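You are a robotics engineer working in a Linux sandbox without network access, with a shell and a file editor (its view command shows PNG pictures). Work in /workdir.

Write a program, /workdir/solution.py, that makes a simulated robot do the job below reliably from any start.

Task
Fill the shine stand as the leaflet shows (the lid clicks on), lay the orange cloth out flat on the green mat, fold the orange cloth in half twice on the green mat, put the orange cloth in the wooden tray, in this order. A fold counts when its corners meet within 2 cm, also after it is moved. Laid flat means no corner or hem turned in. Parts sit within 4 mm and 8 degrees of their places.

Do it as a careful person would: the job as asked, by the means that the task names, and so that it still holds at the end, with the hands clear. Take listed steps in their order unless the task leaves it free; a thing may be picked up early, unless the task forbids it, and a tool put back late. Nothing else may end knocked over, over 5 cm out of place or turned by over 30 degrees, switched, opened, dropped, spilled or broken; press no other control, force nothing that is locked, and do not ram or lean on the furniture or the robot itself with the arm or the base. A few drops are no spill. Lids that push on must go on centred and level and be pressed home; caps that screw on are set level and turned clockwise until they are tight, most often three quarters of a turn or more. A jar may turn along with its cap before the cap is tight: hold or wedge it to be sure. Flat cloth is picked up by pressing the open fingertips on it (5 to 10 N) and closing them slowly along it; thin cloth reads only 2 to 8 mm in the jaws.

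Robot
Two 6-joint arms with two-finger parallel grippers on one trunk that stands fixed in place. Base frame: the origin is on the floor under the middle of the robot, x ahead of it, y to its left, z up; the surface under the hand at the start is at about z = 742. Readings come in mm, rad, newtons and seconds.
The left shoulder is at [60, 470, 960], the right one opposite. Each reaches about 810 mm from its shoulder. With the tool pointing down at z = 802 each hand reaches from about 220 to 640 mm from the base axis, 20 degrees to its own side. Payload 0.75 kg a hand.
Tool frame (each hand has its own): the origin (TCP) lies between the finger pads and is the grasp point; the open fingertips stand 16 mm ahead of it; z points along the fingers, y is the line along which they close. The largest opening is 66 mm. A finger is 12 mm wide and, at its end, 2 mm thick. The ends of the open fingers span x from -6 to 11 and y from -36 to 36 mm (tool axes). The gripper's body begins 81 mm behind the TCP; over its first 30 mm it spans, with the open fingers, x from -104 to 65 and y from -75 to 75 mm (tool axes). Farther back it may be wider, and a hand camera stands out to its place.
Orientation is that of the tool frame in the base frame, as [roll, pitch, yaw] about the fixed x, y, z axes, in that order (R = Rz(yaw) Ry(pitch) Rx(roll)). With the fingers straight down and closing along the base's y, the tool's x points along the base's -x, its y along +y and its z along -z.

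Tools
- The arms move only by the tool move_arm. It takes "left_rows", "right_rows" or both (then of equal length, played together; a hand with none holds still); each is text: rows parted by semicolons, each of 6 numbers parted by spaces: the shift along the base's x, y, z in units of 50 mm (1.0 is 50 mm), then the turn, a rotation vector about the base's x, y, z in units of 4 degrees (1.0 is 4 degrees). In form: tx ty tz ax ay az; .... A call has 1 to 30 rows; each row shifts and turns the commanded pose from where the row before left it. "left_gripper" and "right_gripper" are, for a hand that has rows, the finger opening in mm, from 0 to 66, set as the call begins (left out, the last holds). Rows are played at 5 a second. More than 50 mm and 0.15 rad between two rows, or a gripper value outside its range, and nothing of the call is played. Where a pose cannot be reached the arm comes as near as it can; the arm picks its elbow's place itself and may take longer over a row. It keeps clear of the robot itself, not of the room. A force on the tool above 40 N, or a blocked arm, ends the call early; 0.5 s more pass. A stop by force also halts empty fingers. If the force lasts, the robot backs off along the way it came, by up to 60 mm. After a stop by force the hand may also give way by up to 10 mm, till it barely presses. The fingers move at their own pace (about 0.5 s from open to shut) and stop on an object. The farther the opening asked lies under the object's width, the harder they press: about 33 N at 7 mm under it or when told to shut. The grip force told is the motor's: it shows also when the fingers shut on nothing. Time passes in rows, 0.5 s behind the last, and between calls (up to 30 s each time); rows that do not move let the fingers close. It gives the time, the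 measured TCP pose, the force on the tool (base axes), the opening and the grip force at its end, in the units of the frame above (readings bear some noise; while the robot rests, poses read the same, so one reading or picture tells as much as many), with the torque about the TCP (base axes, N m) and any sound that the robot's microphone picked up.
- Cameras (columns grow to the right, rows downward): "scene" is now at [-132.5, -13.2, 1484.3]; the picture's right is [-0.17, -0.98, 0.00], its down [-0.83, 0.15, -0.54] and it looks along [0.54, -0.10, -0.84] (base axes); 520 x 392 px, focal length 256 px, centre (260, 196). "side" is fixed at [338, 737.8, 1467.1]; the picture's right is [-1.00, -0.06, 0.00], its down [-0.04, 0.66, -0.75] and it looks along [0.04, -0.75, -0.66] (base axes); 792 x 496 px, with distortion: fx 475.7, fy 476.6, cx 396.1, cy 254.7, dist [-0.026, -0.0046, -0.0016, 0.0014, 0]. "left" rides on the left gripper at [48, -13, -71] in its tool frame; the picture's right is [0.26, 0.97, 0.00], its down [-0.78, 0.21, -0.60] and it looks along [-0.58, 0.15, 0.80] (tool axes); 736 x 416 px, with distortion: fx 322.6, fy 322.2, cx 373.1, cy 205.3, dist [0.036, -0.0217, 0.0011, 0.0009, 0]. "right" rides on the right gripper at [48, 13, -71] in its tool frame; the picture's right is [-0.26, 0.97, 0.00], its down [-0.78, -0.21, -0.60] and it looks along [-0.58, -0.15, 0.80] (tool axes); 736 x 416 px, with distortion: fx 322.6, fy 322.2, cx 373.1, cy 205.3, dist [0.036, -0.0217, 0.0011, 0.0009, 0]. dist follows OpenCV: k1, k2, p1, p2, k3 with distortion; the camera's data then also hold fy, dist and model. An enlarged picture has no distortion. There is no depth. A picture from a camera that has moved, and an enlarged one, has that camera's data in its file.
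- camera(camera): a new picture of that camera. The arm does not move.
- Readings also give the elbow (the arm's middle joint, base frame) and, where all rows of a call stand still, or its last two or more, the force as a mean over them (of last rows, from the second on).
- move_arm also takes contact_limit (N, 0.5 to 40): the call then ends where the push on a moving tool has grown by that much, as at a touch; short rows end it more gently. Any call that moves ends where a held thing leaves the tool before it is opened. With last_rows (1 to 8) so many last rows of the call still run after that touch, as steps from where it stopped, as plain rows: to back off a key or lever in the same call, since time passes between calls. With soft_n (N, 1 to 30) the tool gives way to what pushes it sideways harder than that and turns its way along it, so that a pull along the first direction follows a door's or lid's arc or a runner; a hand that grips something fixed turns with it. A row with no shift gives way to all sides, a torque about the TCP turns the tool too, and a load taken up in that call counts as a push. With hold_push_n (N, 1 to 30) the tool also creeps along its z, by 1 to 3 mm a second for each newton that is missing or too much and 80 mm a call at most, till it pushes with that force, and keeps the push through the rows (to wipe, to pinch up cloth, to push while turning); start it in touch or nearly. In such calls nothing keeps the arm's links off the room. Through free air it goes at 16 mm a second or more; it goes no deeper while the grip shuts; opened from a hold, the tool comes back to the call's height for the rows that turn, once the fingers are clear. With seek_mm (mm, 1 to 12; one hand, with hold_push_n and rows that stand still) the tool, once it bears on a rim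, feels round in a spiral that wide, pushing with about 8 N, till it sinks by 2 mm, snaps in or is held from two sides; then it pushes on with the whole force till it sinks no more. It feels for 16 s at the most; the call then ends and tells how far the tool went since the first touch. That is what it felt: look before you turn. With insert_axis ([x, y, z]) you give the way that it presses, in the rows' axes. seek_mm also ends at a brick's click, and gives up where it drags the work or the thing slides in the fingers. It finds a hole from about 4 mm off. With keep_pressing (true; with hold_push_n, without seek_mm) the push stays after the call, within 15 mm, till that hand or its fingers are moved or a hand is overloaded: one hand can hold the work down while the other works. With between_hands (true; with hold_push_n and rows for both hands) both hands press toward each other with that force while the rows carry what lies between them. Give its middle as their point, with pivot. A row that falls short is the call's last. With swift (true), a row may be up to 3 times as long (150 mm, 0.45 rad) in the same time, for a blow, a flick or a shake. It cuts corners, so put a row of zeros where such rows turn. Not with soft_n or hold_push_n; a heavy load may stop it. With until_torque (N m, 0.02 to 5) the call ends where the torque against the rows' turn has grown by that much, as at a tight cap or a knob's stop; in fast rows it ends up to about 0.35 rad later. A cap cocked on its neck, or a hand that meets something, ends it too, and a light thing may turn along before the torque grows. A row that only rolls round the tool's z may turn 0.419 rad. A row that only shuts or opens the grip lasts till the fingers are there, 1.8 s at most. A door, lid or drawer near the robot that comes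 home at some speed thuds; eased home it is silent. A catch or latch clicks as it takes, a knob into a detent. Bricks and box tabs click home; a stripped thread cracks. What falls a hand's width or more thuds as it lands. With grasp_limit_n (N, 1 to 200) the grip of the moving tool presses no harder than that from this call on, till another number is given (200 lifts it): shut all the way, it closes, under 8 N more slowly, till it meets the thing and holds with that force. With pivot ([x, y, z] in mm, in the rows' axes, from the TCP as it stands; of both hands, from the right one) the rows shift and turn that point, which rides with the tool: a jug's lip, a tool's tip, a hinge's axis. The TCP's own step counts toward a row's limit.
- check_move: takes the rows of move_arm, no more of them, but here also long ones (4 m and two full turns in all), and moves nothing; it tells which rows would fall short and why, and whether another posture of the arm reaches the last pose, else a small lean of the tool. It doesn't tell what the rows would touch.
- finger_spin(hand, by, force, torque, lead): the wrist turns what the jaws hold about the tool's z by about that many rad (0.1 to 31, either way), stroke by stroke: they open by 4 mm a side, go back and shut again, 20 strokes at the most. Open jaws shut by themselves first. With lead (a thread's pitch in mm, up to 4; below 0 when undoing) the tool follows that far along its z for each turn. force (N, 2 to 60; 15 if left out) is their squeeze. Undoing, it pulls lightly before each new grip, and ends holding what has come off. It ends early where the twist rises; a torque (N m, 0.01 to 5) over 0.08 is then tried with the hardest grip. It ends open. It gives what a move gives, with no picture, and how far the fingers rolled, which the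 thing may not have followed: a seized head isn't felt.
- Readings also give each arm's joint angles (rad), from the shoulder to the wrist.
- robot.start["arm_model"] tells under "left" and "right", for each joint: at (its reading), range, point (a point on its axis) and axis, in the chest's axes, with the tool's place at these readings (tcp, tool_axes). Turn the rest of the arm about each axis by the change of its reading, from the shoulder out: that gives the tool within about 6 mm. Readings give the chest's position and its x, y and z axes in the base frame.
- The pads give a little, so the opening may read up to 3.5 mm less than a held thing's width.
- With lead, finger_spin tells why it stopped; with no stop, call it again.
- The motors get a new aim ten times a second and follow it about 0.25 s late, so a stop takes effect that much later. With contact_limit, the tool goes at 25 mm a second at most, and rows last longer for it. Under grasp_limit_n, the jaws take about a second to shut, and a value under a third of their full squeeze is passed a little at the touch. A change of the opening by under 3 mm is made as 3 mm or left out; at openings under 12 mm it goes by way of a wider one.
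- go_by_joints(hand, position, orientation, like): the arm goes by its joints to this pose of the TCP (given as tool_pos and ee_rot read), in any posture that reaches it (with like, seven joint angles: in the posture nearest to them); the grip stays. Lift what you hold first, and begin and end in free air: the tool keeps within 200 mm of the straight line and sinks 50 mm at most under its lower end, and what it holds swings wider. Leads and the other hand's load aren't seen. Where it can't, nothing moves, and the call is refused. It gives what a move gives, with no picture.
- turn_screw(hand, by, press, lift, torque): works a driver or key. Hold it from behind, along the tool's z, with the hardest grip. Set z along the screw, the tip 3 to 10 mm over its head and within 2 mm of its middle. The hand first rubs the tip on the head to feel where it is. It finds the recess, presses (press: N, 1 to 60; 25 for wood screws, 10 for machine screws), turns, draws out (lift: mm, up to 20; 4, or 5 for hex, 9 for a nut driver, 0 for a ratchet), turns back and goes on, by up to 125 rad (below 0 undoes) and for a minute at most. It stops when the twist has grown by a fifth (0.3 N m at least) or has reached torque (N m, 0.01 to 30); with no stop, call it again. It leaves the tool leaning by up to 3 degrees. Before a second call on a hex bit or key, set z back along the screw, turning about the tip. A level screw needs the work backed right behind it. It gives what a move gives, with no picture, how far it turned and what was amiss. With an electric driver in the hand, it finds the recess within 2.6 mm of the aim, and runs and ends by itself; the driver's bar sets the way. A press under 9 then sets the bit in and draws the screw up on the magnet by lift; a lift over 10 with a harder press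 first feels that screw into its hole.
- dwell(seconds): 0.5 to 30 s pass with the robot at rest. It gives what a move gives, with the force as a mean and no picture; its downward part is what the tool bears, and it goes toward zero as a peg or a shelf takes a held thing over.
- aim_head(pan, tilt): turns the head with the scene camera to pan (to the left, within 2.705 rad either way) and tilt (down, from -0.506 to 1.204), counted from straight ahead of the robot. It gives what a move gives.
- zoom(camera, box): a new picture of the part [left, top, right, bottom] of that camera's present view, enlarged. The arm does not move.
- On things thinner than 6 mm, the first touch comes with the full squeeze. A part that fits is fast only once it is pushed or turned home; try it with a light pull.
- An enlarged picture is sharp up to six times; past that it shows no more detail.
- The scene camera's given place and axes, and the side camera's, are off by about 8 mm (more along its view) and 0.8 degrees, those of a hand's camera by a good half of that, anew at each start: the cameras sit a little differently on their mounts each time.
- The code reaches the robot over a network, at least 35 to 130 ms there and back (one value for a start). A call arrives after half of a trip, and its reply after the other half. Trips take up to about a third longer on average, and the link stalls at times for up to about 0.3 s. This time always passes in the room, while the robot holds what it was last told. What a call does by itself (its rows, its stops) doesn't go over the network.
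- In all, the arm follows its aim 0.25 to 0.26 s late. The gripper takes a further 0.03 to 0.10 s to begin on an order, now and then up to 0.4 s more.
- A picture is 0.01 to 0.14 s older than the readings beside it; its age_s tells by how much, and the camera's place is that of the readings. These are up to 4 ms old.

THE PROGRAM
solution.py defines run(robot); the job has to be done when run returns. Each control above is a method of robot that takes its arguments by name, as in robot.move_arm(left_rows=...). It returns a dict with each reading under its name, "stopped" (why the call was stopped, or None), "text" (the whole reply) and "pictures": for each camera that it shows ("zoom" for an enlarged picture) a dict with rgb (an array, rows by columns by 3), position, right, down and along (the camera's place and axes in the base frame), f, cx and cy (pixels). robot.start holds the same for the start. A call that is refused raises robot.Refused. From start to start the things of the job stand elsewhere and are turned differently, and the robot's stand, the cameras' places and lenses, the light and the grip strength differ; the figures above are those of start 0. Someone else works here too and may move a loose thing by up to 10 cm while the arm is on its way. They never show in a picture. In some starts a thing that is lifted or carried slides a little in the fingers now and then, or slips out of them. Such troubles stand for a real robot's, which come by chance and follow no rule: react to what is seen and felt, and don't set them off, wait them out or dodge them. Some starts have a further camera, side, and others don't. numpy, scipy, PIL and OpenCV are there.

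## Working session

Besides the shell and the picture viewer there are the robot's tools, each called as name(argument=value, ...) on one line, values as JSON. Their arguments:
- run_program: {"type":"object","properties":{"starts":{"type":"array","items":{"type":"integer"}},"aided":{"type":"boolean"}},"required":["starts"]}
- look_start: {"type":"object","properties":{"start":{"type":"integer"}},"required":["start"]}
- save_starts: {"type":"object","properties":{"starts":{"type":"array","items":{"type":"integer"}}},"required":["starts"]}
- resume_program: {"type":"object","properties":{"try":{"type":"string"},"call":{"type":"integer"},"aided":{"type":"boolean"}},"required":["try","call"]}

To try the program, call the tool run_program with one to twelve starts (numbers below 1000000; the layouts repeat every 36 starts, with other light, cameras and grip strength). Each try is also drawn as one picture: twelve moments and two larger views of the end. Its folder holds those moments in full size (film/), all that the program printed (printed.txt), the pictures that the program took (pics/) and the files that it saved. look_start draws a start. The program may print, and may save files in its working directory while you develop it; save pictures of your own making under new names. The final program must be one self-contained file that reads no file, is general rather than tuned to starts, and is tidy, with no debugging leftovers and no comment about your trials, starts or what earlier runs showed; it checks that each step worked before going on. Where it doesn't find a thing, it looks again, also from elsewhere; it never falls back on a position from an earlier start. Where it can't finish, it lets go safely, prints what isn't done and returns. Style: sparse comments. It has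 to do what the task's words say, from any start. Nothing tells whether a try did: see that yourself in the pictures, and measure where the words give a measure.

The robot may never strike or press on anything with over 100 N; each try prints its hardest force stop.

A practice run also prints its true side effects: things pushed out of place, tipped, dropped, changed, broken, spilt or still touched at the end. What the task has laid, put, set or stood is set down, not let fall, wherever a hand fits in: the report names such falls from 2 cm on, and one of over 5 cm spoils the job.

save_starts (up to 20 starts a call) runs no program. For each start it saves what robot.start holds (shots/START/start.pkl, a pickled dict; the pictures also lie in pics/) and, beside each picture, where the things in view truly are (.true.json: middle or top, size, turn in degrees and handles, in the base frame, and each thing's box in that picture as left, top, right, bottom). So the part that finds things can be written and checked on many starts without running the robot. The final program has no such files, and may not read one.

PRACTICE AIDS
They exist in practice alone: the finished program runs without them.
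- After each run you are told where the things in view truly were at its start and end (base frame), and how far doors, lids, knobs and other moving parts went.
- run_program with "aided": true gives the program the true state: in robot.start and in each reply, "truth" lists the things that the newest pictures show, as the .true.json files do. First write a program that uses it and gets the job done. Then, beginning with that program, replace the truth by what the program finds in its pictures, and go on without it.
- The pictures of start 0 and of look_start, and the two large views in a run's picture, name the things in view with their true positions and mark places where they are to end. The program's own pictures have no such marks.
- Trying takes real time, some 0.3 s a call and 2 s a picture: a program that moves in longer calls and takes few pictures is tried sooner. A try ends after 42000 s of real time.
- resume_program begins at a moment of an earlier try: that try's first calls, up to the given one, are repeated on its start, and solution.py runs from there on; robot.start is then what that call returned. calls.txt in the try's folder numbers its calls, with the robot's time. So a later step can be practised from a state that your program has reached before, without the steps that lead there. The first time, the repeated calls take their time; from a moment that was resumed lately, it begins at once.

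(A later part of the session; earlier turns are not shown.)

```bash
cd /workdir; cat -n src/cloth.py
```

```text
     1	from devlib import *
     2	from calib import *
     3	from clothvis import *
     4	from things import *
     5	from pair import *
     6	
     7	# ---------------------------------------------------------------- handling the cloth
     8	
     9	BITE, INSET = 36.0, 16.0  # how much cloth a pinch takes up, and how far from a corner it is made
    10	HALF_FOLDED = np.array([148, 88, 0])  # half the sides of the cloth when it is folded once
    11	HOLDING = 0.8  # least jaw reading with cloth between the fingers
    12	SCOOP = 42.0  # the least slope at which the hand clears the mat
    13	P = dict(dy=-6, turn=1.3, over=8, ls=56, lunder=21, back=9, ease=5, deep=29, x=28, yaw=-66, roll=50, lx=32, bite=19, pull=12, hold=8, entry=20, slack=10, px=7, py=19, far=500, arc=0.96, pin=64, pinyaw=1.2, jaw=26, slope=38, under=19, z0=1.5, zig=12)
    14	
    15	
    16	class Mishap(Trouble):
    17	    """Something that a new attempt may put right."""
    18	
    19	
    20	class Miss(Mishap):
    21	    """A mishap that leaves the cloth's folds as they were."""
    22	
    23	
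    24	def hem_frame(a, b):
    25	    """The frame between two points, with a on its +y side."""
    26	    return Pose(at_height((a + b) / 2, MAT_Z), rot_z(heading(a - b) - np.pi / 2))
    27	
    28	
    29	def touching(arm, tip, yaw):
    30	    axes = arm.easy_tool(tip + FINGERTIP[2] * UP, yaw).R
    31	    return Pose(tip - axes @ FINGERTIP + 6 * abs(axes[2, 0]) * UP, axes)
    32	
    33	
    34	def scooping(frame, spot, roll=0.0, opening=0.0, slope=SCOOP, yaw=0.0):
    35	    """The hand pointing along the frame's y and down, with its lower fingertip at spot."""
    36	    roll, slope, yaw = np.radians([roll, slope, yaw])
    37	    axes = frame.R @ rot_z(yaw) @ rot([-np.pi / 2 - slope, 0, 0]) @ rot_z(np.pi + roll)
    38	    return Pose(frame.apply(spot) - axes @ (FINGERTIP - [0, np.sign(axes[2, 1]) * opening / 2, 0]), axes)
    39	
    40	
    41	class Hem:
    42	    """An edge of the cloth between the two hands; the x of its frames points into the cloth."""
    43	
    44	    def __init__(self, rig, span):
    45	        self.rig, self.span = rig, span
    46	
    47	    def at(self, frame, x, z, roll=0.0, wider=0.0):
    48	        half = (self.span + wider) / 2
    49	        return hands_at(self.rig.arms, frame, [[x, half, z], [x, -half, z]], np.radians(roll))
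    50	
    51	    def go(self, *stations, **options):
    52	        go(self.rig, *stations, **options)
    53	
    54	    def carry(self, frame, *places, **options):
    55	        carry(self.rig, *(self.at(frame, *place) for place in places), **options)
    56	
    57	    def release(self, frame):
    58	        self.carry(frame, (28, 16.5, 35), step=8)
    59	        self.go(self.at(frame, 28, 16.5, 35), grip=44)
    60	        self.go({arm: arm.aim.shifted(-35 * arm.aim.R[:, 2]) for arm in self.rig.arms}, step=12)
    61	        self.leave(frame, 40)
    62	
    63	    def leave(self, frame, x):
    64	        self.go(self.at(frame, x, 70), self.at(frame, x, 150, wider=40), step=25)
    65	        self.rig.park()
    66	
    67	
    68	def go(rig, *stations, **options):
    69	    if not rig.move({arm: [station[arm] for station in stations] for arm in stations[0]}, **options):
    70	        raise Mishap("a move was cut short")
    71	
    72	
    73	def carry(rig, *stations, **options):
    74	    go(rig, *stations, **options)
    75	    if min(arm.opening for arm in stations[0]) < HOLDING:
    76	        raise Mishap("the cloth slipped out of the fingers")
    77	
    78	
    79	def raised(station, height):
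    80	    return {arm: arm.eased(pose.shifted(height * UP), 9) for arm, pose in station.items()}
    81	
    82	
    83	def let_go(rig):
    84	    """Lowers any cloth that is held, opens the hands and takes them clear."""
    85	    holding = [arm for arm in rig.arms if HOLDING < arm.opening < 13]
    86	    if holding:
    87	        room = min(arm.aim.apply(hand_points(40))[:, 2].min() for arm in holding) - MAT_Z
    88	        rig.move({arm: [arm.eased(arm.aim.shifted(min(26 - room, 0) * UP))] for arm in holding}, step=15)
    89	        rig.move({arm: [arm.aim] for arm in holding}, grip=40)
    90	    for arm in rig.arms:
    91	        if arm.aim.p[2] < MAT_Z + 160:
    92	            back = arm.aim.shifted(-40 * arm.aim.R[:, 2])
    93	            rig.move({arm: [arm.eased(back), arm.eased(back.shifted(100 * UP))]}, step=15)
    94	    rig.park()
    95	
    96	
    97	class Folding:
    98	    def __init__(self, rig, mat, obstacles):
    99	        self.rig, self.mat, self.obstacles = rig, mat, obstacles
   100	        self.left, self.right = rig.arms
   101	        self.tray, self.faces_tray = None, False
   102	
   103	    def see(self, point=None, radius=330, height=2):
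   104	        return see_cloth(self.rig, self.mat, point, radius, height)
   105	
   106	    def press(self, shape, station, force):
   107	        """Sets the fingertips on the cloth, unless it has been moved."""
   108	        rig = self.rig
   109	        go(rig, raised(station, 16))
   110	        rig.settle(raised(station, 14), 1.5, 3)
   111	        if shape and not shape.still_in(rig.head_view(shape.centre, 260), self.mat):
   112	            raise Miss("the cloth was moved")
   113	        go(rig, station, step=5, free=False)
   114	        go(rig, station, rows=2, push=-force * UP)
   115	
   116	    def pinch(self, shape, station, force=7.0, lift=33):
   117	        self.press(shape, station, force)
   118	        go(self.rig, station, rows=2, push=-force * UP, grip=0, grasp_limit_n=200)
   119	        st(self.rig, 'shut', *station)  # DEV
   120	        try:
   121	            carry(self.rig, raised(station, lift), step=15)
   122	        except Mishap:
   123	            raise Miss("the pinch missed")
   124	        finally: st(self.rig, 'lift', *station)  # DEV
   125	
   126	    def scoop(self, arm, fold, slope, depth, back=0):
   127	        """Slips a finger under the pinned cloth's fold and grips its faces; the fold's y points into the cloth."""
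   128	        rig = self.rig
   129	
   130	        def at(x, y, z):
   131	            return {arm: scooping(fold, [x, y, z], 180 * (arm is self.left), 26, slope)}
   132	
   133	        go(rig, at(0, -10, 12), grip=26)
   134	        rig.settle(at(0, -10, 9), 1.5, 2)
   135	        go(rig, at(0, -7, 1.5), rows=2, free=False)
   136	        self.dev(arm.side[0] + '0', fold, arm)  # DEV
   137	        # Moving to and fro, the finger slides under the fold instead of pushing it along.
   138	        strokes = [*zip((12, -12) * 4 + (0,), np.linspace(-4, depth, 9)), (0, depth), (0, depth - back)]
   139	        go(rig, *(at(x, y, 1.5 + max(y, 0) / 20) for x, y in strokes), step=12, rest=1, free=False)
   140	        self.dev(arm.side[0] + '1', fold, arm); snap(rig, 'h' + arm.side[0], fold.p, 90)  # DEV
   141	        go(rig, {arm: arm.aim}, rows=2, grip=0, grasp_limit_n=200, free=False)
   142	        self.dev(arm.side[0] + '2', fold, arm); snap(rig, 'g' + arm.side[0], fold.p, 90); st(rig, 'shut', arm)  # DEV
   143	        if arm.opening < HOLDING:
   144	            raise Miss("the fold was not caught")
   145	
   146	    def attempt(self, step, shape):
   147	        for _ in range(3):
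   148	            try:
   149	                return step(shape)
   150	            except Miss as miss:
   151	                print("Trying again:", miss)
   152	                log('SAY', step.__name__, miss)  # DEV
   153	                let_go(self.rig)
   154	                shape = self.see()
   155	        return step(shape)
   156	
   157	    def take_corners(self, shape):
   158	        """Pinches the two corners of the nearest short hem."""
   159	        corners = [corner for corner in shape.corners if corner.angle < 2.2 and corner.bluntness < 8]
   160	        pairs = [(a, b) for a in corners for b in corners if 230 < (b.index - a.index) % len(shape.edge) < 335]
   161	        if not pairs:
   162	            raise Miss("no two corners of the cloth are in sight")
   163	        pair = min(pairs, key=lambda pair: pair[0].p[0] + pair[1].p[0] - pair[0].p[1] + pair[1].p[1])
   164	        grips = {}
   165	        for arm, corner, side in zip(self.rig.arms, pair, (1, -1)):
   166	            frame = Pose(corner.p, rot_z(corner.inward + side * np.pi / 4))
   167	            grips[arm] = max((hand_at(arm, frame @ Pose([BITE / 2 - 2, -side * INSET, 0], rot_z(turn)), 1.5 * UP, side)
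   168	                              for turn in (0, 0.15, 0.3, 0.45, 0.6)),
   169	                             key=lambda grip: min(clearance(grip, self.obstacles, hand_points(40)), 12))
   170	        go(self.rig, raised(grips, 110), grip=BITE + 4)
   171	        self.pinch(shape, grips)
   172	        return hem_frame(pair[0].p, pair[1].p), Hem(self.rig, CLOTH_WIDTH - 2 * INSET - 4)
   173	
   174	    def over_hem(self, shape, x, opening):
   175	        """Brings the hands over the near corners, x from the hem; returns the hem's frame and the hem."""
   176	        left, right = (corner.p for corner in shape.extremes()[:2])
   177	        frame, hem = hem_frame(left, right), Hem(self.rig, norm(left - right) - 2 * INSET)
   178	        hem.go(hem.at(frame, x, 150, wider=60), hem.at(frame, x, 70, wider=10), grip=opening)
   179	        return frame, hem
   180	
   181	    def take_top_layer(self, shape):
   182	        """Pinches the upper corners of the folded cloth, with all four fingers on that layer."""
   183	        frame, hem = self.over_hem(shape, 29, BITE + 4)
   184	        frame, hem.span = frame @ Pose([0, -4, 0]), hem.span - 8
   185	        self.pinch(shape, hem.at(frame, 29, 3))
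   186	        return frame, hem
   187	
   188	    def spread(self, shape):
   189	        """Lifts the cloth by two corners and lays it down from the far end."""
   190	        rig, mat = self.rig, self.mat
   191	        _, hem = self.take_corners(shape)
   192	        remote = np.interp(norm((mat.p - self.left.shoulder)[:2]), [720, 790], [0, 1])
   193	        frame = mat @ Pose([max(-217 + 17 * remote, 250 - mat.p[0]), -8, 0], rot_z(0.13 * remote))
   194	        start = frame @ Pose([0, 12 - 8 * remote, 0])
   195	        aside = start.local(self.left.shoulder) - [0, hem.span / 2, 0]
   196	        far = min(425 - 10 * remote, mat.p[0] + 205 - frame.p[0], aside[0] + np.sqrt(790 ** 2 - aside[1] ** 2))
   197	        hem.carry(start, (170, 200), (230, 350), (far, 346), step=30, rest=7)
   198	        hem.go(hem.at(start, far, 329), hem.at(start, min(far - 60, 340), 282), hem.at(frame, 100, 70), step=25)
   199	        hem.carry(frame, (62, 40, 35), step=18)
   200	        hem.release(frame @ Pose([10, 0, 0]))
   201	        return self.see()
   202	
   203	    def smooth(self, shape):
   204	        """Stretches the creases out of the near corners by opening the fingers on them."""
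   205	        frame, hem = self.over_hem(shape, 21, 31)
   206	        self.press(shape, hem.at(frame, 21, 1.5), 6)
   207	        hem.go(hem.at(frame, 18, 1.5), rows=2, push=-6 * UP, grip=42)
   208	        hem.leave(frame, 18)
   209	        return self.see()
   210	
   211	    def flatten(self, shape):
   212	        for _ in range(2):
   213	            if shape.area > 0.92 * CLOTH_WIDTH * CLOTH_LENGTH:
   214	                shape = self.smooth(shape)
   215	                if shape.is_flat():
   216	                    return shape
   217	        raise Mishap("the cloth does not lie flat")
   218	
   219	    def lay_free_hem(self, frame, hem):
   220	        """Lifts the cloth and lays its hanging half down in front; returns where that hem lies."""
   221	        hem.span -= 5
   222	        hem.carry(frame, (110, 170), (130, 300), (120, 352), step=30)
   223	        place = Pose([max(360, self.mat.p[0] - 150), min(-60, self.mat.p[1] + 50), MAT_Z], self.mat.R)
   224	        hang, half = CLOTH_LENGTH - BITE, CLOTH_LENGTH / 2
   225	        hem.carry(place, (-85, hang + 40), step=30, rest=5)
   226	        # The hanging hem is brushed along the mat, so that it cannot tuck under.
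   227	        hem.carry(place, (-85, hang + 24), (33, hang - 25), (half + 8, hang - half + 12), step=25, rest=2)
   228	        return place
   229	
   230	    def turn_over(self, shape):
   231	        """Opens the cloth out so that its other hem comes to lie in front."""
   232	        if shape.is_doubled() and np.diff(shape.box()[1]) < 0:
   233	            shape = self.turn_back(shape)
   234	        frame, hem = self.take_top_layer(shape) if shape.is_doubled() else self.take_corners(shape)
   235	        place = self.lay_free_hem(frame, hem)
   236	        hem.carry(place, (130, 90), (92, 22), step=18)
   237	        hem.go(hem.at(place, 92, 22), grip=44)
   238	        hem.leave(place, 92)
   239	        return self.see()
   240	
   241	    def fold_once(self, shape):
   242	        """Lifts the near hem, lays the far one down in front, and brings the near one back onto it."""
   243	        if not shape.is_flat():
   244	            shape = self.flatten(shape)
   245	        frame, hem = self.over_hem(shape, BITE / 2 - 2, BITE + 4)
   246	        self.pinch(shape, hem.at(frame, BITE / 2 - 2, 1.5))
   247	        place = self.lay_free_hem(frame, hem)
   248	        laid = self.see(place.p, 200)
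   249	        ends = [laid.corner_toward(place, (-1, side)).p for side in (1, -1)]
   250	        note(self, 'lay1', laid, place, ends)  # DEV
   251	        frame = hem_frame(*ends) @ Pose([-P['over'], P['dy'], 0], rot_z(np.radians(P['turn'])))
   252	        hem.carry(frame, (120, 108), (79, 76, 17), (50, 44, 35), step=18)
   253	        hem.release(frame)
   254	        shape = self.see(place.apply([60, 0, 0]), 210, 4)
   255	        gaps = norm(shape.edge[[corner.index for corner in shape.extremes()[:2]]] - ends)
   256	        if gaps.max() > 21 or not shape.is_folded_once():
   257	            note(self, 'bad1', shape, self.mat)  # DEV
   258	            raise Mishap("the corners of the first fold do not meet")
   259	        return shape
   260	
   261	    def swing(self, shape, start, goal):
   262	        """Slides the folded cloth from pose to pose under two fingertips; its hems are on their -y side."""
   263	        rig = self.rig
   264	
   265	        def on(part):
   266	            frame = start.moved(part * start.twist_to(goal))
   267	            reach, (x, y, _) = np.abs(frame.R) @ HALF_FOLDED, frame.p
   268	            if part:
   269	                frame = Pose([max(x, 295 + reach[0]), min(y, self.mat.p[1] + 222 - reach[1]), MAT_Z], frame.R)
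   270	            return {arm: touching(arm, frame.apply(spot), frame.yaw + np.pi / 4)
   271	                    for arm, spot in zip(rig.arms, ((-122, 7, 3), (97, 2, 3)))}
   272	
   273	        go(rig, raised(on(0), 120), grip=0)
   274	        self.press(shape, on(0), 6)
   275	        go(rig, *map(on, np.linspace(0, 1, 25)[1:]), push=-6 * UP, rest=1)
< truncated lines 276-291 >
... 70, min(-60, self.mat.p[1] + 50), MAT_Z], rot_z(-np.pi / 2))
   292	        return self.swing(shape, shape.box()[0], goal)
   293	
   294	    def dev(self, name, frame, arm=None):  # DEV
   295	        arm = arm or self.right; view = hand_view(self.rig, arm); cv2.imwrite('v_%s.png' % name, view.rgb[..., ::-1]); keep(name, view, frame, true_corners(self), arm.pose)  # DEV
   296	        log('TR', name, I(frame.local(true_corners(self))), 'tip', I(frame.local(arm.pose.apply(FINGERTIP))), 'lag', I(arm.aim.twist_to(arm.pose)[:3]), 'F', I(arm.force), [round(a.opening, 1) for a in self.rig.arms])  # DEV
   297	
   298	    def pinching(self, frame, spot, tilt, roll=0.0):
   299	        return hand_at(self.left, frame, spot, 0, *np.radians([roll, tilt]))
   300	
   301	    def take_end(self, shape):
   302	        """Lifts the near end by its fold, slips a finger under it and follows the edge to the corners."""
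   303	        rig, left, right = self.rig, self.left, self.right
   304	        spine, near, far, _ = (corner.p for corner in shape.extremes())
   305	        laid = Pose(near, rot_z(heading(far - near)))
   306	        x = laid.local(spine)[0] + P['lx']
   307	        fold = Pose(shape.edge_at(laid, x), laid.R @ rot_z(np.pi))
   308	        corner, span = laid, laid.local(fold.p)[1] - 19
   309	        pin = {right: scooping(laid, [x, span - 40, 3], slope=44)}
   310	        rig.jump(right, scooping(laid, [x, 60, 90], slope=38), True)
   311	        go(rig, {left: self.pinching(laid, [x, span, 120], 25), **raised(pin, 50)}, grip={left: 26, right: 0})
   312	        self.press(shape, pin, P['hold'])
   313	        self.scoop(left, fold, P['ls'], P['lunder'], P['back'])
   314	        span += 19 - P['lunder'] + P['back']
   315	        carry(rig, {left: self.pinching(laid, [x, span - 16, 24], 40)}, step=15)
   316	        self.dev('t0', corner)  # DEV
   317	        go(rig, raised(pin, 15), {right: scooping(laid, [x, 55, 33], slope=44)}, step=12)
   318	        top = laid.apply([x, span - P['pull'], 52])
   319	        carry(rig, {left: self.pinching(laid, laid.local(top), 42, 6)}, step=5)
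   320	        corner = Pose(self.see(near + [0, 50, 0], 130).corner_toward(laid, (-1, -1)).p, laid.R)
   321	        x, y, _ = corner.local(top)
   322	        snap(rig, 'up', near + [0, 50, 0], 130); log('TR up', I(corner.local(true_corners(self))), 'span', round(y), I(laid.local(corner.p)))  # DEV
   323	        for entry, depth in ((20, P['deep']), (10, 35), (26, 41)):
   324	            held = self.trace(corner, x, y + 24, y - entry, depth)
   325	            if held:
   326	                return (corner, y + 24, *held)
   327	            go(rig, {right: scooping(corner, [P['x'], 18, 6], 0, 40, 40)}, {right: scooping(corner, [P['x'], -35, 12], 0, 40, 40)}, grip=40, step=10)
   328	            carry(rig, {left: self.pinching(corner, [x, y, 52], 42, 6)}, step=10)
   329	        raise Mishap("the corners could not be taken together")
   330	
   331	    def trace(self, corner, lx, span, y, depth):
   332	        """Follows the lifted edge to its corners and grips them; returns how far they stand out of the grip."""
   333	        rig, left, right = self.rig, self.left, self.right
   334	        x = 0.7 * (lx - P['lx'])
   335	
   336	        def tracing(x, y, z=8, yaw=P['yaw'], slope=38, roll=P['roll']):
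   337	            return scooping(corner, [x, y, z], roll, 66, slope, yaw)
   338	
   339	        go(rig, {right: tracing(-14, 10, 40, -45, 34, 5)}, {right: tracing(x - 20, y - 16, 22)}, grip=66, step=15)
   340	        rig.settle({right: tracing(x - 16, y, 8)}, 2, 2)
   341	        go(rig, {right: tracing(x + 32, y - 6, 8)}, step=8)
   342	        self.dev('t1', corner); snap(rig, 'in', corner.p + [0, 70, 0], 130)  # DEV
   343	        last = (P['x'], depth, 6)
   344	        go(rig, {left: self.pinching(corner, [lx, span - 9 - P['ease'], 44], 30, -5), right: tracing(38, depth + 5, 7, -55, 36, 0)}, step=5)
   345	        self.dev('t2', corner)  # DEV
   346	        go(rig, {left: self.pinching(corner, [lx, span - 5 - P['ease'], 34], 24, -12), right: tracing(*last, 0, 40, 0)}, rows=12)
   347	        self.dev('t3', corner)  # DEV
   348	        go(rig, {right: scooping(corner, last, 0, 34, 40)}, rows=2, grip=0, grasp_limit_n=200)
   349	        held = self.see(corner.p, 110, 21)
   350	        ray = held.view.pose.p - at_height(held.corner_toward(corner, (-1, -1)).p, MAT_Z + 21)
   351	        eye, ray = right.pose.local(held.view.pose.p), ray @ right.pose.R
   352	        aside, _, deep = (eye - ray * eye[1] / ray[1] - FINGERTIP) * [1, 1, -1]
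   353	        true = (right.pose.local(true_corners(self))[[0, 3]] - FINGERTIP) * [1, 1, -1]  # DEV
   354	        log('TR held', I([aside, deep]), I(true), round(right.opening, 1)); note(self, 'held', held, corner)  # DEV
   355	        if right.opening > 2.05 and aside + deep < 75 and deep > 8:
   356	            return min(aside, 5 + 0.72 * aside), min(deep, 38)
   357	        return None
   358	
   359	    def fold_again(self, shape):
   360	        """Turns the near half over onto the far one, like a page."""
   361	        rig, left, right = self.rig, self.left, self.right
   362	        corner, span, aside, deep = self.take_end(shape)
   363	
   364	        def both(frame, x, z, roll, skew=0.0):
   365	            edge = rot_y(np.radians(roll))[:, 0]
   366	            spot = (P['lx'] - aside) * edge + [x + skew, span - deep - P['slack'] * edge[0] ** 2, z]
   367	            return {left: scooping(frame @ Pose(spot, rot_z(np.pi)), np.zeros(3), 180 - roll, 0, 66 + 48 * edge[2]),
   368	                    right: scooping(frame, [x, 0, z], roll, 0, SCOOP - 31 * edge[2] ** 2)}
   369	
   370	        # The right wrist can roll right over only once it is bent forward again.
   371	        lifted = both(corner @ Pose([0, 24, 0]), 20, 50, 0)
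   372	        lifted[right] = lifted[right].shifted(10 * corner.R[:, 1])
   373	        carry(rig, {**lifted, right: right.straightened(lifted[right], -0.2)}, rows=12, free=False)
   374	        snap(rig, 'sw0', corner.p + [0, 70, 0], 130); st(rig, 'sw0')  # DEV
   375	        if not rig.jump(right, right.straightened(lifted[right], 0.2)):
   376	            raise Mishap("the wrist did not turn")
   377	        snap(rig, 'sw1', corner.p + [0, 70, 0], 130); st(rig, 'sw1'); log('TR sw1', I(corner.local(true_corners(self))))  # DEV
   378	        carry(rig, lifted, rows=12, free=False)
   379	        start = Pose([P['far'] - 215, min(corner.p[1] + 24, self.mat.p[1] - 15), MAT_Z], corner.R)
   380	        carry(rig, both(start, 55, 80, 30), both(start, 0, 105, 55), step=12, rest=1)
   381	        laid = self.see(start.apply([170, 60, 0]), 170, 3)
   382	        goal = Pose(laid.stacked_corner(corner), corner.R)
   383	        note(self, 'apex', laid, goal)  # DEV
   384	        skew = np.clip(goal.local(laid.corner_toward(corner, (1, 1)).p)[0], -20, 20)
   385	        offset, r = Pose([-P['px'] - 0.4 * aside, 0.3 * deep + P['py'], 0]), 150 - aside
   386	        arc = [(-r - P['arc'] * r * np.cos(np.radians(roll)), P['arc'] * r * np.sin(np.radians(roll)) + 4, roll) for roll in range(72, 163, 18)]
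   387	        carry(rig, *(both(goal @ offset, *point, skew) for point in arc[:2]), step=15); snap(rig, 'hang', goal.apply([-110, 70, 60]), 170); log('TR top', I(goal.local(true_corners(self))))  # DEV
   388	        carry(rig, *(both(goal @ offset, *point, skew) for point in arc[2:]), step=15, rest=2)
   389	        laid = see_cloth_from_hand(rig, right, self.mat)
   390	        drift = goal.local(laid.stacked_corner(corner))
   391	        note(self, 'low', laid, goal); log('TR drift', I(drift), round(skew)); self.dev('lowl', goal, left); snap(rig, 'lowh', goal.apply([-60, 70, 0]), 150)  # DEV
   392	        goal = goal @ Pose(np.clip(drift, -25, 25))
   393	        self.place = goal  # DEV
   394	        place = goal @ offset
   395	        carry(rig, both(place, -3, 20, 172, skew), step=8)
   396	        go(rig, {left: left.aim}, grip=22)
   397	        go(rig, {left: left.aim.shifted(-35 * left.aim.R[:, 2])}, {left: left.aim.shifted([-20, 20, 110])}, step=12)
   398	        rig.park(left)
   399	        rig.settle({right: scooping(place, [0, 0, 14], 175)}, 1.0, 3)
   400	        self.dev('set', goal)  # DEV
   401	        go(rig, {right: scooping(place, [0, 0, 14], 175, 14)}, grip=14)
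   402	        go(rig, {right: scooping(place, [0, -deep - 16, 16], 175, 14)}, step=6)
   403	        self.dev('out', goal)  # DEV
   404	        go(rig, {right: right.aim.shifted(110 * UP)})
   405	        rig.park()
   406	        shape = self.see(goal.apply([-75, 85, 0]), 170, 6)
   407	        log('is_folded2', I(shape.box()[1]), round(shape.area / shape.box()[1].prod(), 2), int(shape.creases(25)), int(shape.creases(35)), I(goal.local(shape.extremes()[2].p)))  # DEV
   408	        if not shape.measures(CLOTH_LENGTH / 2 + 10, CLOTH_WIDTH / 2 + 18, 24):
   409	            note(self, 'bad2', shape, self.mat)  # DEV
   410	            raise Trouble("the corners of the second fold do not meet")
   411	        return shape
   412	
   413	    def fold(self):
   414	        """Lays the cloth flat and folds it twice, starting afresh where a step goes wrong."""
   415	        steps = [self.turn_over, self.spread, self.flatten, self.fold_once, self.turn, self.fold_again]
   416	        for round_ in range(5):
   417	            try:
   418	                shape = self.see()
   419	                afresh = round_ in (2, 4) or round_ > 0 and shape.is_doubled()
   420	                for step in steps[0 if afresh else 1:]:
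   421	                    if P.get('fail') == step.__name__: P['fail'] = None; raise Mishap('forced')  # DEV
   422	                    shape = self.attempt(step, shape)
   423	                    report(self, step.__name__, shape)  # DEV
   424	                return
   425	            except Mishap as mishap:
   426	                print("Laying the cloth out again:", mishap)
   427	                log('SAY', step.__name__, mishap)  # DEV
   428	                let_go(self.rig)
   429	        raise Trouble("the cloth could not be folded neatly")
   430	
   431	    def find_tray(self):
   432	        """Where the tray stands now; its frame is turned least from the base's axes."""
   433	        middle = self.mat.apply([0, -350, 0])
   434	        for radius in (260, 420):
   435	            view = self.rig.head_view(middle, radius)
   436	            hide_arm(view, self.right)
   437	            fits = [TRAY.refine([view], self.tray)] if self.tray else []
   438	            pose, support = max(fits + [TRAY.search(view, middle, (radius, radius))], key=lambda fit: fit[1])
   439	            log('tray', round(support, 2), pose and self.mat.local(pose.p))  # DEV
   440	            if support > TRAY.enough:
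   441	                self.tray = pose
   442	                return Pose(at_height(pose.p, MAT_Z), rot_z(wrap(pose.yaw, np.pi / 2)))
   443	        raise Trouble("the wooden tray was not found")
   444	
   445	    def slide(self, shape, start, goal):
   446	        """Slides the folded cloth from pose to pose under the open fingers."""
   447	        rig, right = self.rig, self.right
   448	
   449	        def on(part):
   450	            return {right: hand_at(right, start.moved(part * start.twist_to(goal)), [-10, 0, 5], -1)}
   451	
   452	        go(rig, raised(on(0), 120), grip=60)
   453	        self.press(shape, on(0), 7)
   454	        go(rig, *map(on, np.linspace(0, 1, 21)[1:]), push=-7 * UP, rest=1)
   455	        go(rig, raised(on(1), 20), raised(on(1), 120), step=20)
   456	        rig.park()
   457	
   458	    def face_tray(self, shape):
   459	        """Turns the folded cloth till its last fold faces the tray."""
   460	        tray = self.find_tray()
   461	        goal = Pose([np.clip(tray.p[0], 410, 460), min(-45, self.mat.p[1] + 120), MAT_Z], self.mat.R @ rot_z(np.pi / 2))
   462	        self.slide(shape, shape.box()[0] @ Pose(np.zeros(3), rot_z(np.pi / 2 * self.faces_tray)), goal)
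   463	        self.faces_tray = True
   464	        return self.see(goal.p, 170, 6)
   465	
   466	    def stow(self, shape):
   467	        """Pins the folded cloth, slips a finger under its last fold, and draws it into the tray by that."""
   468	        rig, left, right = self.rig, self.left, self.right
   469	        tray, box = self.find_tray(), shape.box()[0]
   470	        spine = Pose(shape.edge_at(box @ Pose(np.zeros(3), rot_z(np.pi)), 0), box.R)
   471	
   472	        def at(frame, y, z, slope, opening=0.0):
   473	            return {right: scooping(frame, [0, y, z], 0, opening, slope)}
   474	
   475	        pin = {left: touching(left, spine.apply([0, P['pin'], 6]), left.outward(spine.p) + P['pinyaw'])}
   476	        go(rig, {**raised(pin, 110), **at(spine, -30, 110, 50, P['jaw'])}, grip={left: 0, right: P['jaw']})
   477	        self.press(shape, pin, 8)
   478	        self.scoop(right, spine, P['slope'], P['under'])
   479	        go(rig, raised(pin, 20), raised(pin, 120), step=20)
   480	        rig.park(left)
   481	        carry(rig, at(spine, 10, 30, 45), at(tray, 160, 50, 55), step=12)
   482	        tray = self.find_tray()
   483	        carry(rig, at(tray, 80, 50, 60), at(tray, 0, 36, 68), step=12)
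   484	        snap(rig, 'h2', tray.apply([0, 80, 0]), 150); log('TR tow', spread(true_corners(self), 2), I(tray.local(true_corners(self))))  # DEV
   485	        carry(rig, at(tray, -42, 20, 74), at(tray, -50, 9, 75), step=8)
   486	        go(rig, at(tray, -62, 9, 75, 22), grip=22)
   487	        go(rig, at(tray, -74, 32, 82, 22), at(tray, -60, 130, 90), step=15)
   488	        rig.park()
   489	        return tray
   490	
   491	    def put_away(self):
   492	        for _ in range(3):
   493	            try:
   494	                shape = self.attempt(self.face_tray, self.see(None, 280, 6))
   495	                report(self, 'face', shape)  # DEV
   496	                tray = self.attempt(self.stow, shape)
   497	            except Mishap as mishap:
   498	                print("Trying again:", mishap)
   499	                log('SAY stow', mishap)  # DEV
   500	                let_go(self.rig)
   501	                continue
   502	            for _ in range(3):
   503	                stowed = see_cloth_in_tray(self.rig, tray, shape)
   504	                if stowed is None or box_distance(tray.local(stowed.centre), TRAY.half, 0) > -45:
   505	                    break
   506	                report(self, 'stow', stowed); log('in tray', round(box_distance(tray.local(stowed.edge), TRAY.half, 0).max()), I(stowed.box()[1]))  # DEV
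   507	                if box_distance(tray.local(stowed.edge), TRAY.half, 0).max() < -2:
   508	                    return
   509	                self.slide(None, *(Pose(p + 6 * UP, tray.R @ rot_z(np.pi / 2)) for p in (stowed.centre, tray.p)))
   510	        raise Trouble("the cloth does not lie in the tray")
```

```bash
cd /workdir; sed -n 274,293p src/cloth.py; cat src/clothvis.py src/pair.py src/main.py
```

```text
        self.press(shape, on(0), 6)
        go(rig, *map(on, np.linspace(0, 1, 25)[1:]), push=-6 * UP, rest=1)
        go(rig, raised(on(1), 20), raised(on(1), 120), step=20)
        rig.park()
        turned = self.see(goal.p, 230, 3)
        if np.diff(turned.box()[1]) * np.diff(shape.box()[1]) > 0 or abs(turned.box()[0].yaw) > 0.25:
            raise Mishap("the cloth did not turn")
        return turned

    def turn(self, shape):
        """Turns the folded cloth till its hems lie to the right."""
        left, right = (corner.p for corner in shape.extremes()[:2])
        x, y, _ = self.mat.p
        goal = Pose([376, y + np.interp(x, [445, 495, 545], [-65, -35, 0]), MAT_Z] + HALF_FOLDED)
        return self.swing(shape, Pose(left, rot_z(heading(right - left))) @ Pose(HALF_FOLDED), goal)

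    def turn_back(self, shape):
        goal = Pose([self.mat.p[0] - 70, min(-60, self.mat.p[1] + 50), MAT_Z], rot_z(-np.pi / 2))
        return self.swing(shape, shape.box()[0], goal)

from core import *
from calib import *

# ---------------------------------------------------------------- seeing the cloth

CLOTH_WIDTH, CLOTH_LENGTH = 290.0, 350.0


def chroma(rgb):
    logs = np.log(blur(rgb, 0.8) + 8)
    return logs[..., :2] - logs[..., 1:]


def cloth_mask(view, mat):
    """Orange on the mat, and where it goes on past the mat's edge."""
    pixels = np.stack(np.meshgrid(*map(np.arange, view.size)), -1)
    beyond = np.abs(mat.local(view.on_level(pixels, MAT_Z))[..., :2]).max(-1) - MAT_HALF
    tint = chroma(view.rgb)
    red, light = tint[..., 0], blur(view.rgb[..., 0], 0.8)
    sure = cv2.erode(largest_blob((beyond < -4) & (red > 0.2) & (tint[..., 1] > 0.25)), disc(3)) > 0
    if sure.sum() < 200:
        return None
    cloth, bright = np.median(red[sure]), np.median(light[sure])
    rim = (beyond > 4) & (beyond < 14) & (light > 0.4 * bright)
    wood = np.percentile(red[rim], 40) if rim.any() else 0.4 * cloth
    green = (beyond < -4) & (red < -0.2)
    dull = np.median(light[green]) if green.any() else 0.3 * bright
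    on_mat = (beyond < -1.5) & (red > 0.08) & ((light > (bright + dull) / 2) | (red > 0.6 * cloth))
    off_mat = (beyond < 90) & (red > 0.3 * wood + 0.7 * cloth) & (light > 0.75 * bright)
    mask = cv2.morphologyEx((on_mat | off_mat).astype(np.uint8), cv2.MORPH_OPEN, disc(1))
    labels = cv2.connectedComponents(mask)[1]
    return ndimage.binary_fill_holes(labels == np.bincount(labels[sure & (mask > 0)]).argmax())


def even_outline(view, mask, z):
    """The mask's outline at height z, anticlockwise, a point to the millimetre."""
    points = view.on_level(ndimage.gaussian_filter1d(outline(mask), 0.8, axis=0, mode="wrap"), z)
    if cv2.contourArea(points[:, :2].astype(np.float32), True) < 0:
        points = points[::-1]
    points = np.r_[points, points[:1]]
    run = np.r_[0, np.cumsum(norm(np.diff(points, axis=0)))]
    return np.stack([np.interp(np.arange(0, run[-1]), run, column) for column in points.T], -1)


class Corner:
    """A corner of an outline, from straight lines fitted to either side of it."""

    def __init__(self, edge, index, span=32):
        self.index = index
        lines, self.kink = [], 0.0
        for side in (-1, 1):
            points = edge[(index + side * np.arange(5, 55)) % len(edge), :2]
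            self.kink = max(self.kink, np.ptp(points @ np.linalg.svd(points - points.mean(0))[2][1]))
            points = edge[(index + side * np.arange(6, span)) % len(edge), :2]
            direction = np.linalg.svd(points - points.mean(0))[2][0]
            lines.append((points.mean(0), direction * np.sign(direction @ (points[-1] - points[0]))))
        (a, u), (b, v) = lines
        self.angle = np.arccos(np.clip(u @ v, -1, 1))
        self.inward = heading(u + v)
        meet = a + u * np.linalg.lstsq(np.c_[u, -v], b - a, rcond=None)[0][0]
        self.p = at_height(meet if norm(meet - edge[index, :2]) < 7 else edge[index], MAT_Z)
        self.bluntness = norm(meet - edge[index, :2])


class ClothShape:
    def __init__(self, view, mask, z=MAT_Z + 2):
        self.view, self.mask = view, mask
        self.edge = edge = even_outline(view, mask, z)
        flat = edge[:, :2].astype(np.float32)
        self.area = cv2.contourArea(flat)
        moments = cv2.moments(flat)
        self.centre = np.array([moments["m10"] / moments["m00"], moments["m01"] / moments["m00"], MAT_Z])
        before, after = unit(edge - np.roll(edge, 16, 0)), unit(np.roll(edge, -16, 0) - edge)
        turn = np.arctan2(np.cross(before, after)[:, 2], (before * after).sum(1))
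        sharp = (turn == ndimage.maximum_filter1d(turn, 31, mode="wrap")) & (turn > 0.8)
        self.corners = [Corner(edge, index) for index in np.flatnonzero(sharp)]

    def box(self):
        """The smallest box round the cloth: its pose, turned least from the base's axes, and its sides."""
        centre, size, angle = cv2.minAreaRect(self.edge[:, :2].astype(np.float32))
        yaw = wrap(np.radians(angle), np.pi / 2)
        swapped = abs(np.sin(np.radians(angle) - yaw)) > 0.5
        return Pose(at_height(centre, MAT_Z), rot_z(yaw)), np.array(size[::-1] if swapped else size)

    def corner_toward(self, frame, way):
        return Corner(self.edge, (frame.local(self.edge)[:, :2] @ way).argmax())

    def stacked_corner(self, frame):
        """The far right corner of two layers; midway between theirs where both show."""
        local = frame.local(self.edge)
        local = local[norm(local - local[(local @ (1, -1, 0)).argmax()]) < 24]
        return at_height(frame.apply(local[(local @ [[2, 1], [-1, -2], [0, 0]]).argmax(0)].mean(0)), MAT_Z)

    def extremes(self):
        """The outermost corners: near left, near right, far right, far left."""
        return [self.corner_toward(self.box()[0], way) for way in ((-1, 1), (-1, -1), (1, -1), (1, 1))]

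    def edge_at(self, frame, x):
        """The outline's point at x on the frame's +y side."""
        local = frame.local(self.edge)
        return at_height(frame.apply([x, (local[:, 1] - 9 * np.maximum(np.abs(local[:, 0] - x) - 5, 0)).max(), 0]), MAT_Z)

    def sides(self):
        """The lengths of the near, right, far and left side."""
        points = np.array([corner.p for corner in self.extremes()])
        return norm(points - np.roll(points, -1, 0))

    def creases(self, margin):
        """The area of the dark lines that tucks and edges make more than margin inside the outline."""
        scale, light = self.view.scale(self.centre), blur(self.view.rgb[..., 0], 0.7)
        dark = light < 0.7 * cv2.morphologyEx(light, cv2.MORPH_CLOSE, disc(4 * scale))
        return cv2.erode(self.mask.astype(np.uint8), disc(margin * scale))[dark].sum() / scale ** 2

    def measures(self, long, short, leeway):
        """Whether it is about a rectangle of that size."""
        size = np.sort(self.box()[1])
        return np.abs(size - [short, long]).max() < leeway and self.area > 0.8 * size.prod()

    def is_doubled(self):
        return self.measures(CLOTH_WIDTH + 25, CLOTH_LENGTH / 2 + 13, 28)

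    def is_flat(self):
        log('is_flat', I(self.sides()), I([c.kink for c in self.extremes()]), I([c.angle * 57.3 for c in self.extremes()]), int(self.creases(4)), round(self.area / 290 / 350, 3))  # DEV
        return (self.area > 0.97 * CLOTH_WIDTH * CLOTH_LENGTH and self.creases(4) < 15
                and (self.sides() > [CLOTH_WIDTH - 10, CLOTH_LENGTH - 11] * 2).all()
                and all(corner.kink < 6.5 and 1.2 < corner.angle < 1.85 for corner in self.extremes()))

    def is_folded_once(self):
        log('is_folded', I(self.sides()), int(self.creases(4)))  # DEV
        return self.creases(14) < 17 and np.abs(self.sides() - [CLOTH_WIDTH + 6, CLOTH_LENGTH / 2 + 3] * 2).max() < 19

    def still_in(self, view, mat):
        """Whether a new picture, in which the arms may hide much, has the outline in the same place."""
        outward = np.cross(unit(np.roll(self.edge, -6, 0) - np.roll(self.edge, 6, 0)), UP)
        points = np.array([self.edge - 4 * outward, self.edge + 4 * outward])
        points = points[:, np.abs(mat.local(points[1])[:, :2]).max(1) < MAT_HALF - 3]
        red = sample(chroma(view.rgb), view.project(points))[..., 0] * [[1], [-1]]
        log('still', (red > 0.25).sum(), (red < -0.25).sum())  # DEV
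        return (red < -0.25).sum() < 25 + 0.05 * (red > 0.25).sum()


def see_cloth(rig, mat, point=None, radius=330, height=2):
    for _ in range(2):
        view = rig.head_view(mat.p - [25, 0, 0] if point is None else point, radius)
        mask = cloth_mask(view, mat)
        if mask is not None:
            return ClothShape(view, mask, MAT_Z + height)
        point, radius = None, 450
    raise Trouble("the cloth was not found on the mat")


def see_cloth_from_hand(rig, arm, mat):
    view = hand_view(rig, arm)
    mask = cloth_mask(view, mat)
    if mask is None:
        raise Trouble("the cloth was not found under the hand")
    return ClothShape(view, mask, MAT_Z + 3)


def see_cloth_in_tray(rig, tray, earlier):
    """Finds the cloth against the wood by the tint that it had in an earlier picture."""
    view = rig.head_view(tray.p, 260)
    like = (chroma(view.rgb) > 0.72 * np.median(chroma(earlier.view.rgb)[earlier.mask], 0)).all(2)
    mask = largest_blob(cv2.morphologyEx(like.astype(np.uint8), cv2.MORPH_OPEN, disc(3)))
    if mask.sum() < 500:
        return None
    return ClothShape(view, cv2.fillConvexPoly(mask, cv2.convexHull(np.int32(outline(mask))), 1) > 0, MAT_Z + 8)
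from core import *
from clear import *

# ---------------------------------------------------------------- two hands on one hem

TILTS, ROLLS = np.radians(np.arange(-78, 79, 2.0)), np.radians(np.arange(-78, 79, 2.0))


def lean_costs(arm, tip, frame, side, tilt, roll):
    """For each tilt along the hem, the cost of the best lean across it with which the arm reaches tip."""
    tilts, rolls = np.meshgrid(TILTS, ROLLS, indexing="ij")
    back = np.stack([np.cos(tilts) * np.sin(rolls), np.sin(tilts), np.cos(tilts) * np.cos(rolls)], -1) @ frame.R.T
    excess = arm.overreach(tip + (HAND + FINGERTIP[2]) * back, -back)
    level = 400 if tip[2] < MAT_Z + 8 else 1
    weights = (1, level) if side % 2 else (level, 1)
    cost = weights[0] * (tilts - tilt) ** 2 + weights[1] * (rolls - roll) ** 2 + 10 * excess
    return cost.min(1), ROLLS[cost.argmin(1)]


def finger_pose(frame, tip, side, tilt, roll):
    """The tool with its fingertips at tip and its bracket turned by side right angles from the frame's x."""
    axes = frame.R @ rot_y(roll) @ rot([-tilt, 0, 0]) @ rot_z(side * np.pi / 2) @ TOOL_DOWN
    return Pose(tip - axes @ FINGERTIP + 6 * abs(axes[2, 0]) * UP, axes)


def hand_at(arm, frame, spot, side, roll=0.0, tilt=0.0):
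    tip = frame.apply(spot)
    costs, rolls = lean_costs(arm, tip, frame, side, tilt, roll)
    return finger_pose(frame, tip, side, TILTS[costs.argmin()], rolls[costs.argmin()])


def hands_at(arms, frame, spots, roll=0.0, sides=(1, -1), tilts=(0, 0)):
    """Poses for the hands on the frame's +y and -y side, leaning no more than reach and room ask."""
    tips = frame.apply(spots)
    height = tips[:, 2].min() - MAT_Z
    (first, rolls_a), (second, rolls_b) = (lean_costs(arm, tip, frame, side, tilt, roll)
                                           for arm, tip, side, tilt in zip(arms, tips, sides, tilts))
    a, b = np.meshgrid(TILTS, TILTS, indexing="ij")
    room = norm(tips[0] - tips[1]) * np.cos((a + b) / 2) + np.where(a > b, 90, 220) * (a - b) - 146
    room -= 45 * (sides[0] == sides[1])
    grazing = np.maximum(np.maximum(a, -b) - 0.55 - height / 150, 0)
    i, j = np.unravel_index((first[:, None] + second + 0.02 * np.maximum(-room, 0) + 50 * grazing).argmin(), a.shape)
    return {arms[0]: finger_pose(frame, tips[0], sides[0], TILTS[i], rolls_a[i]),
            arms[1]: finger_pose(frame, tips[1], sides[1], TILTS[j], rolls_b[j])}
from fill import *
from cloth import *

# ---------------------------------------------------------------- the job

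def get_ready(rig):
    """Finds the mat and calibrates the cameras and the hands on it."""
    for arm in rig.arms:
        rig.jump(arm, arm.home)
    mat = find_mat(rig)
    calibrate_hands(rig, mat)
    rig.park()
    return recentre(rig, mat)


def run(robot):
    robot = Proxy(robot)  # DEV
    rig = Rig(robot)
    to_do = ["fill the shine stand", "lay the cloth flat and fold it twice", "put the cloth in the tray"]
    try:
        mat = get_ready(rig)
        TM.append(np.array(robot.truth['green mat']['top'])); side_init(rig)  # DEV
        filling = Filling(rig, mat)
        filling.fill()
        to_do.pop(0)
        folding = Folding(rig, mat, filling.solids()[1:])
        folding.fold()
        to_do.pop(0)
        folding.put_away()
        print("The job is done.")
        log('DONE')  # DEV
    except (Trouble, robot.Refused) as trouble:
        print("Stopped: %s. Not done: %s." % (trouble, "; ".join(to_do)))
        log('TROUBLE', trouble)  # DEV
        let_go(rig)
```

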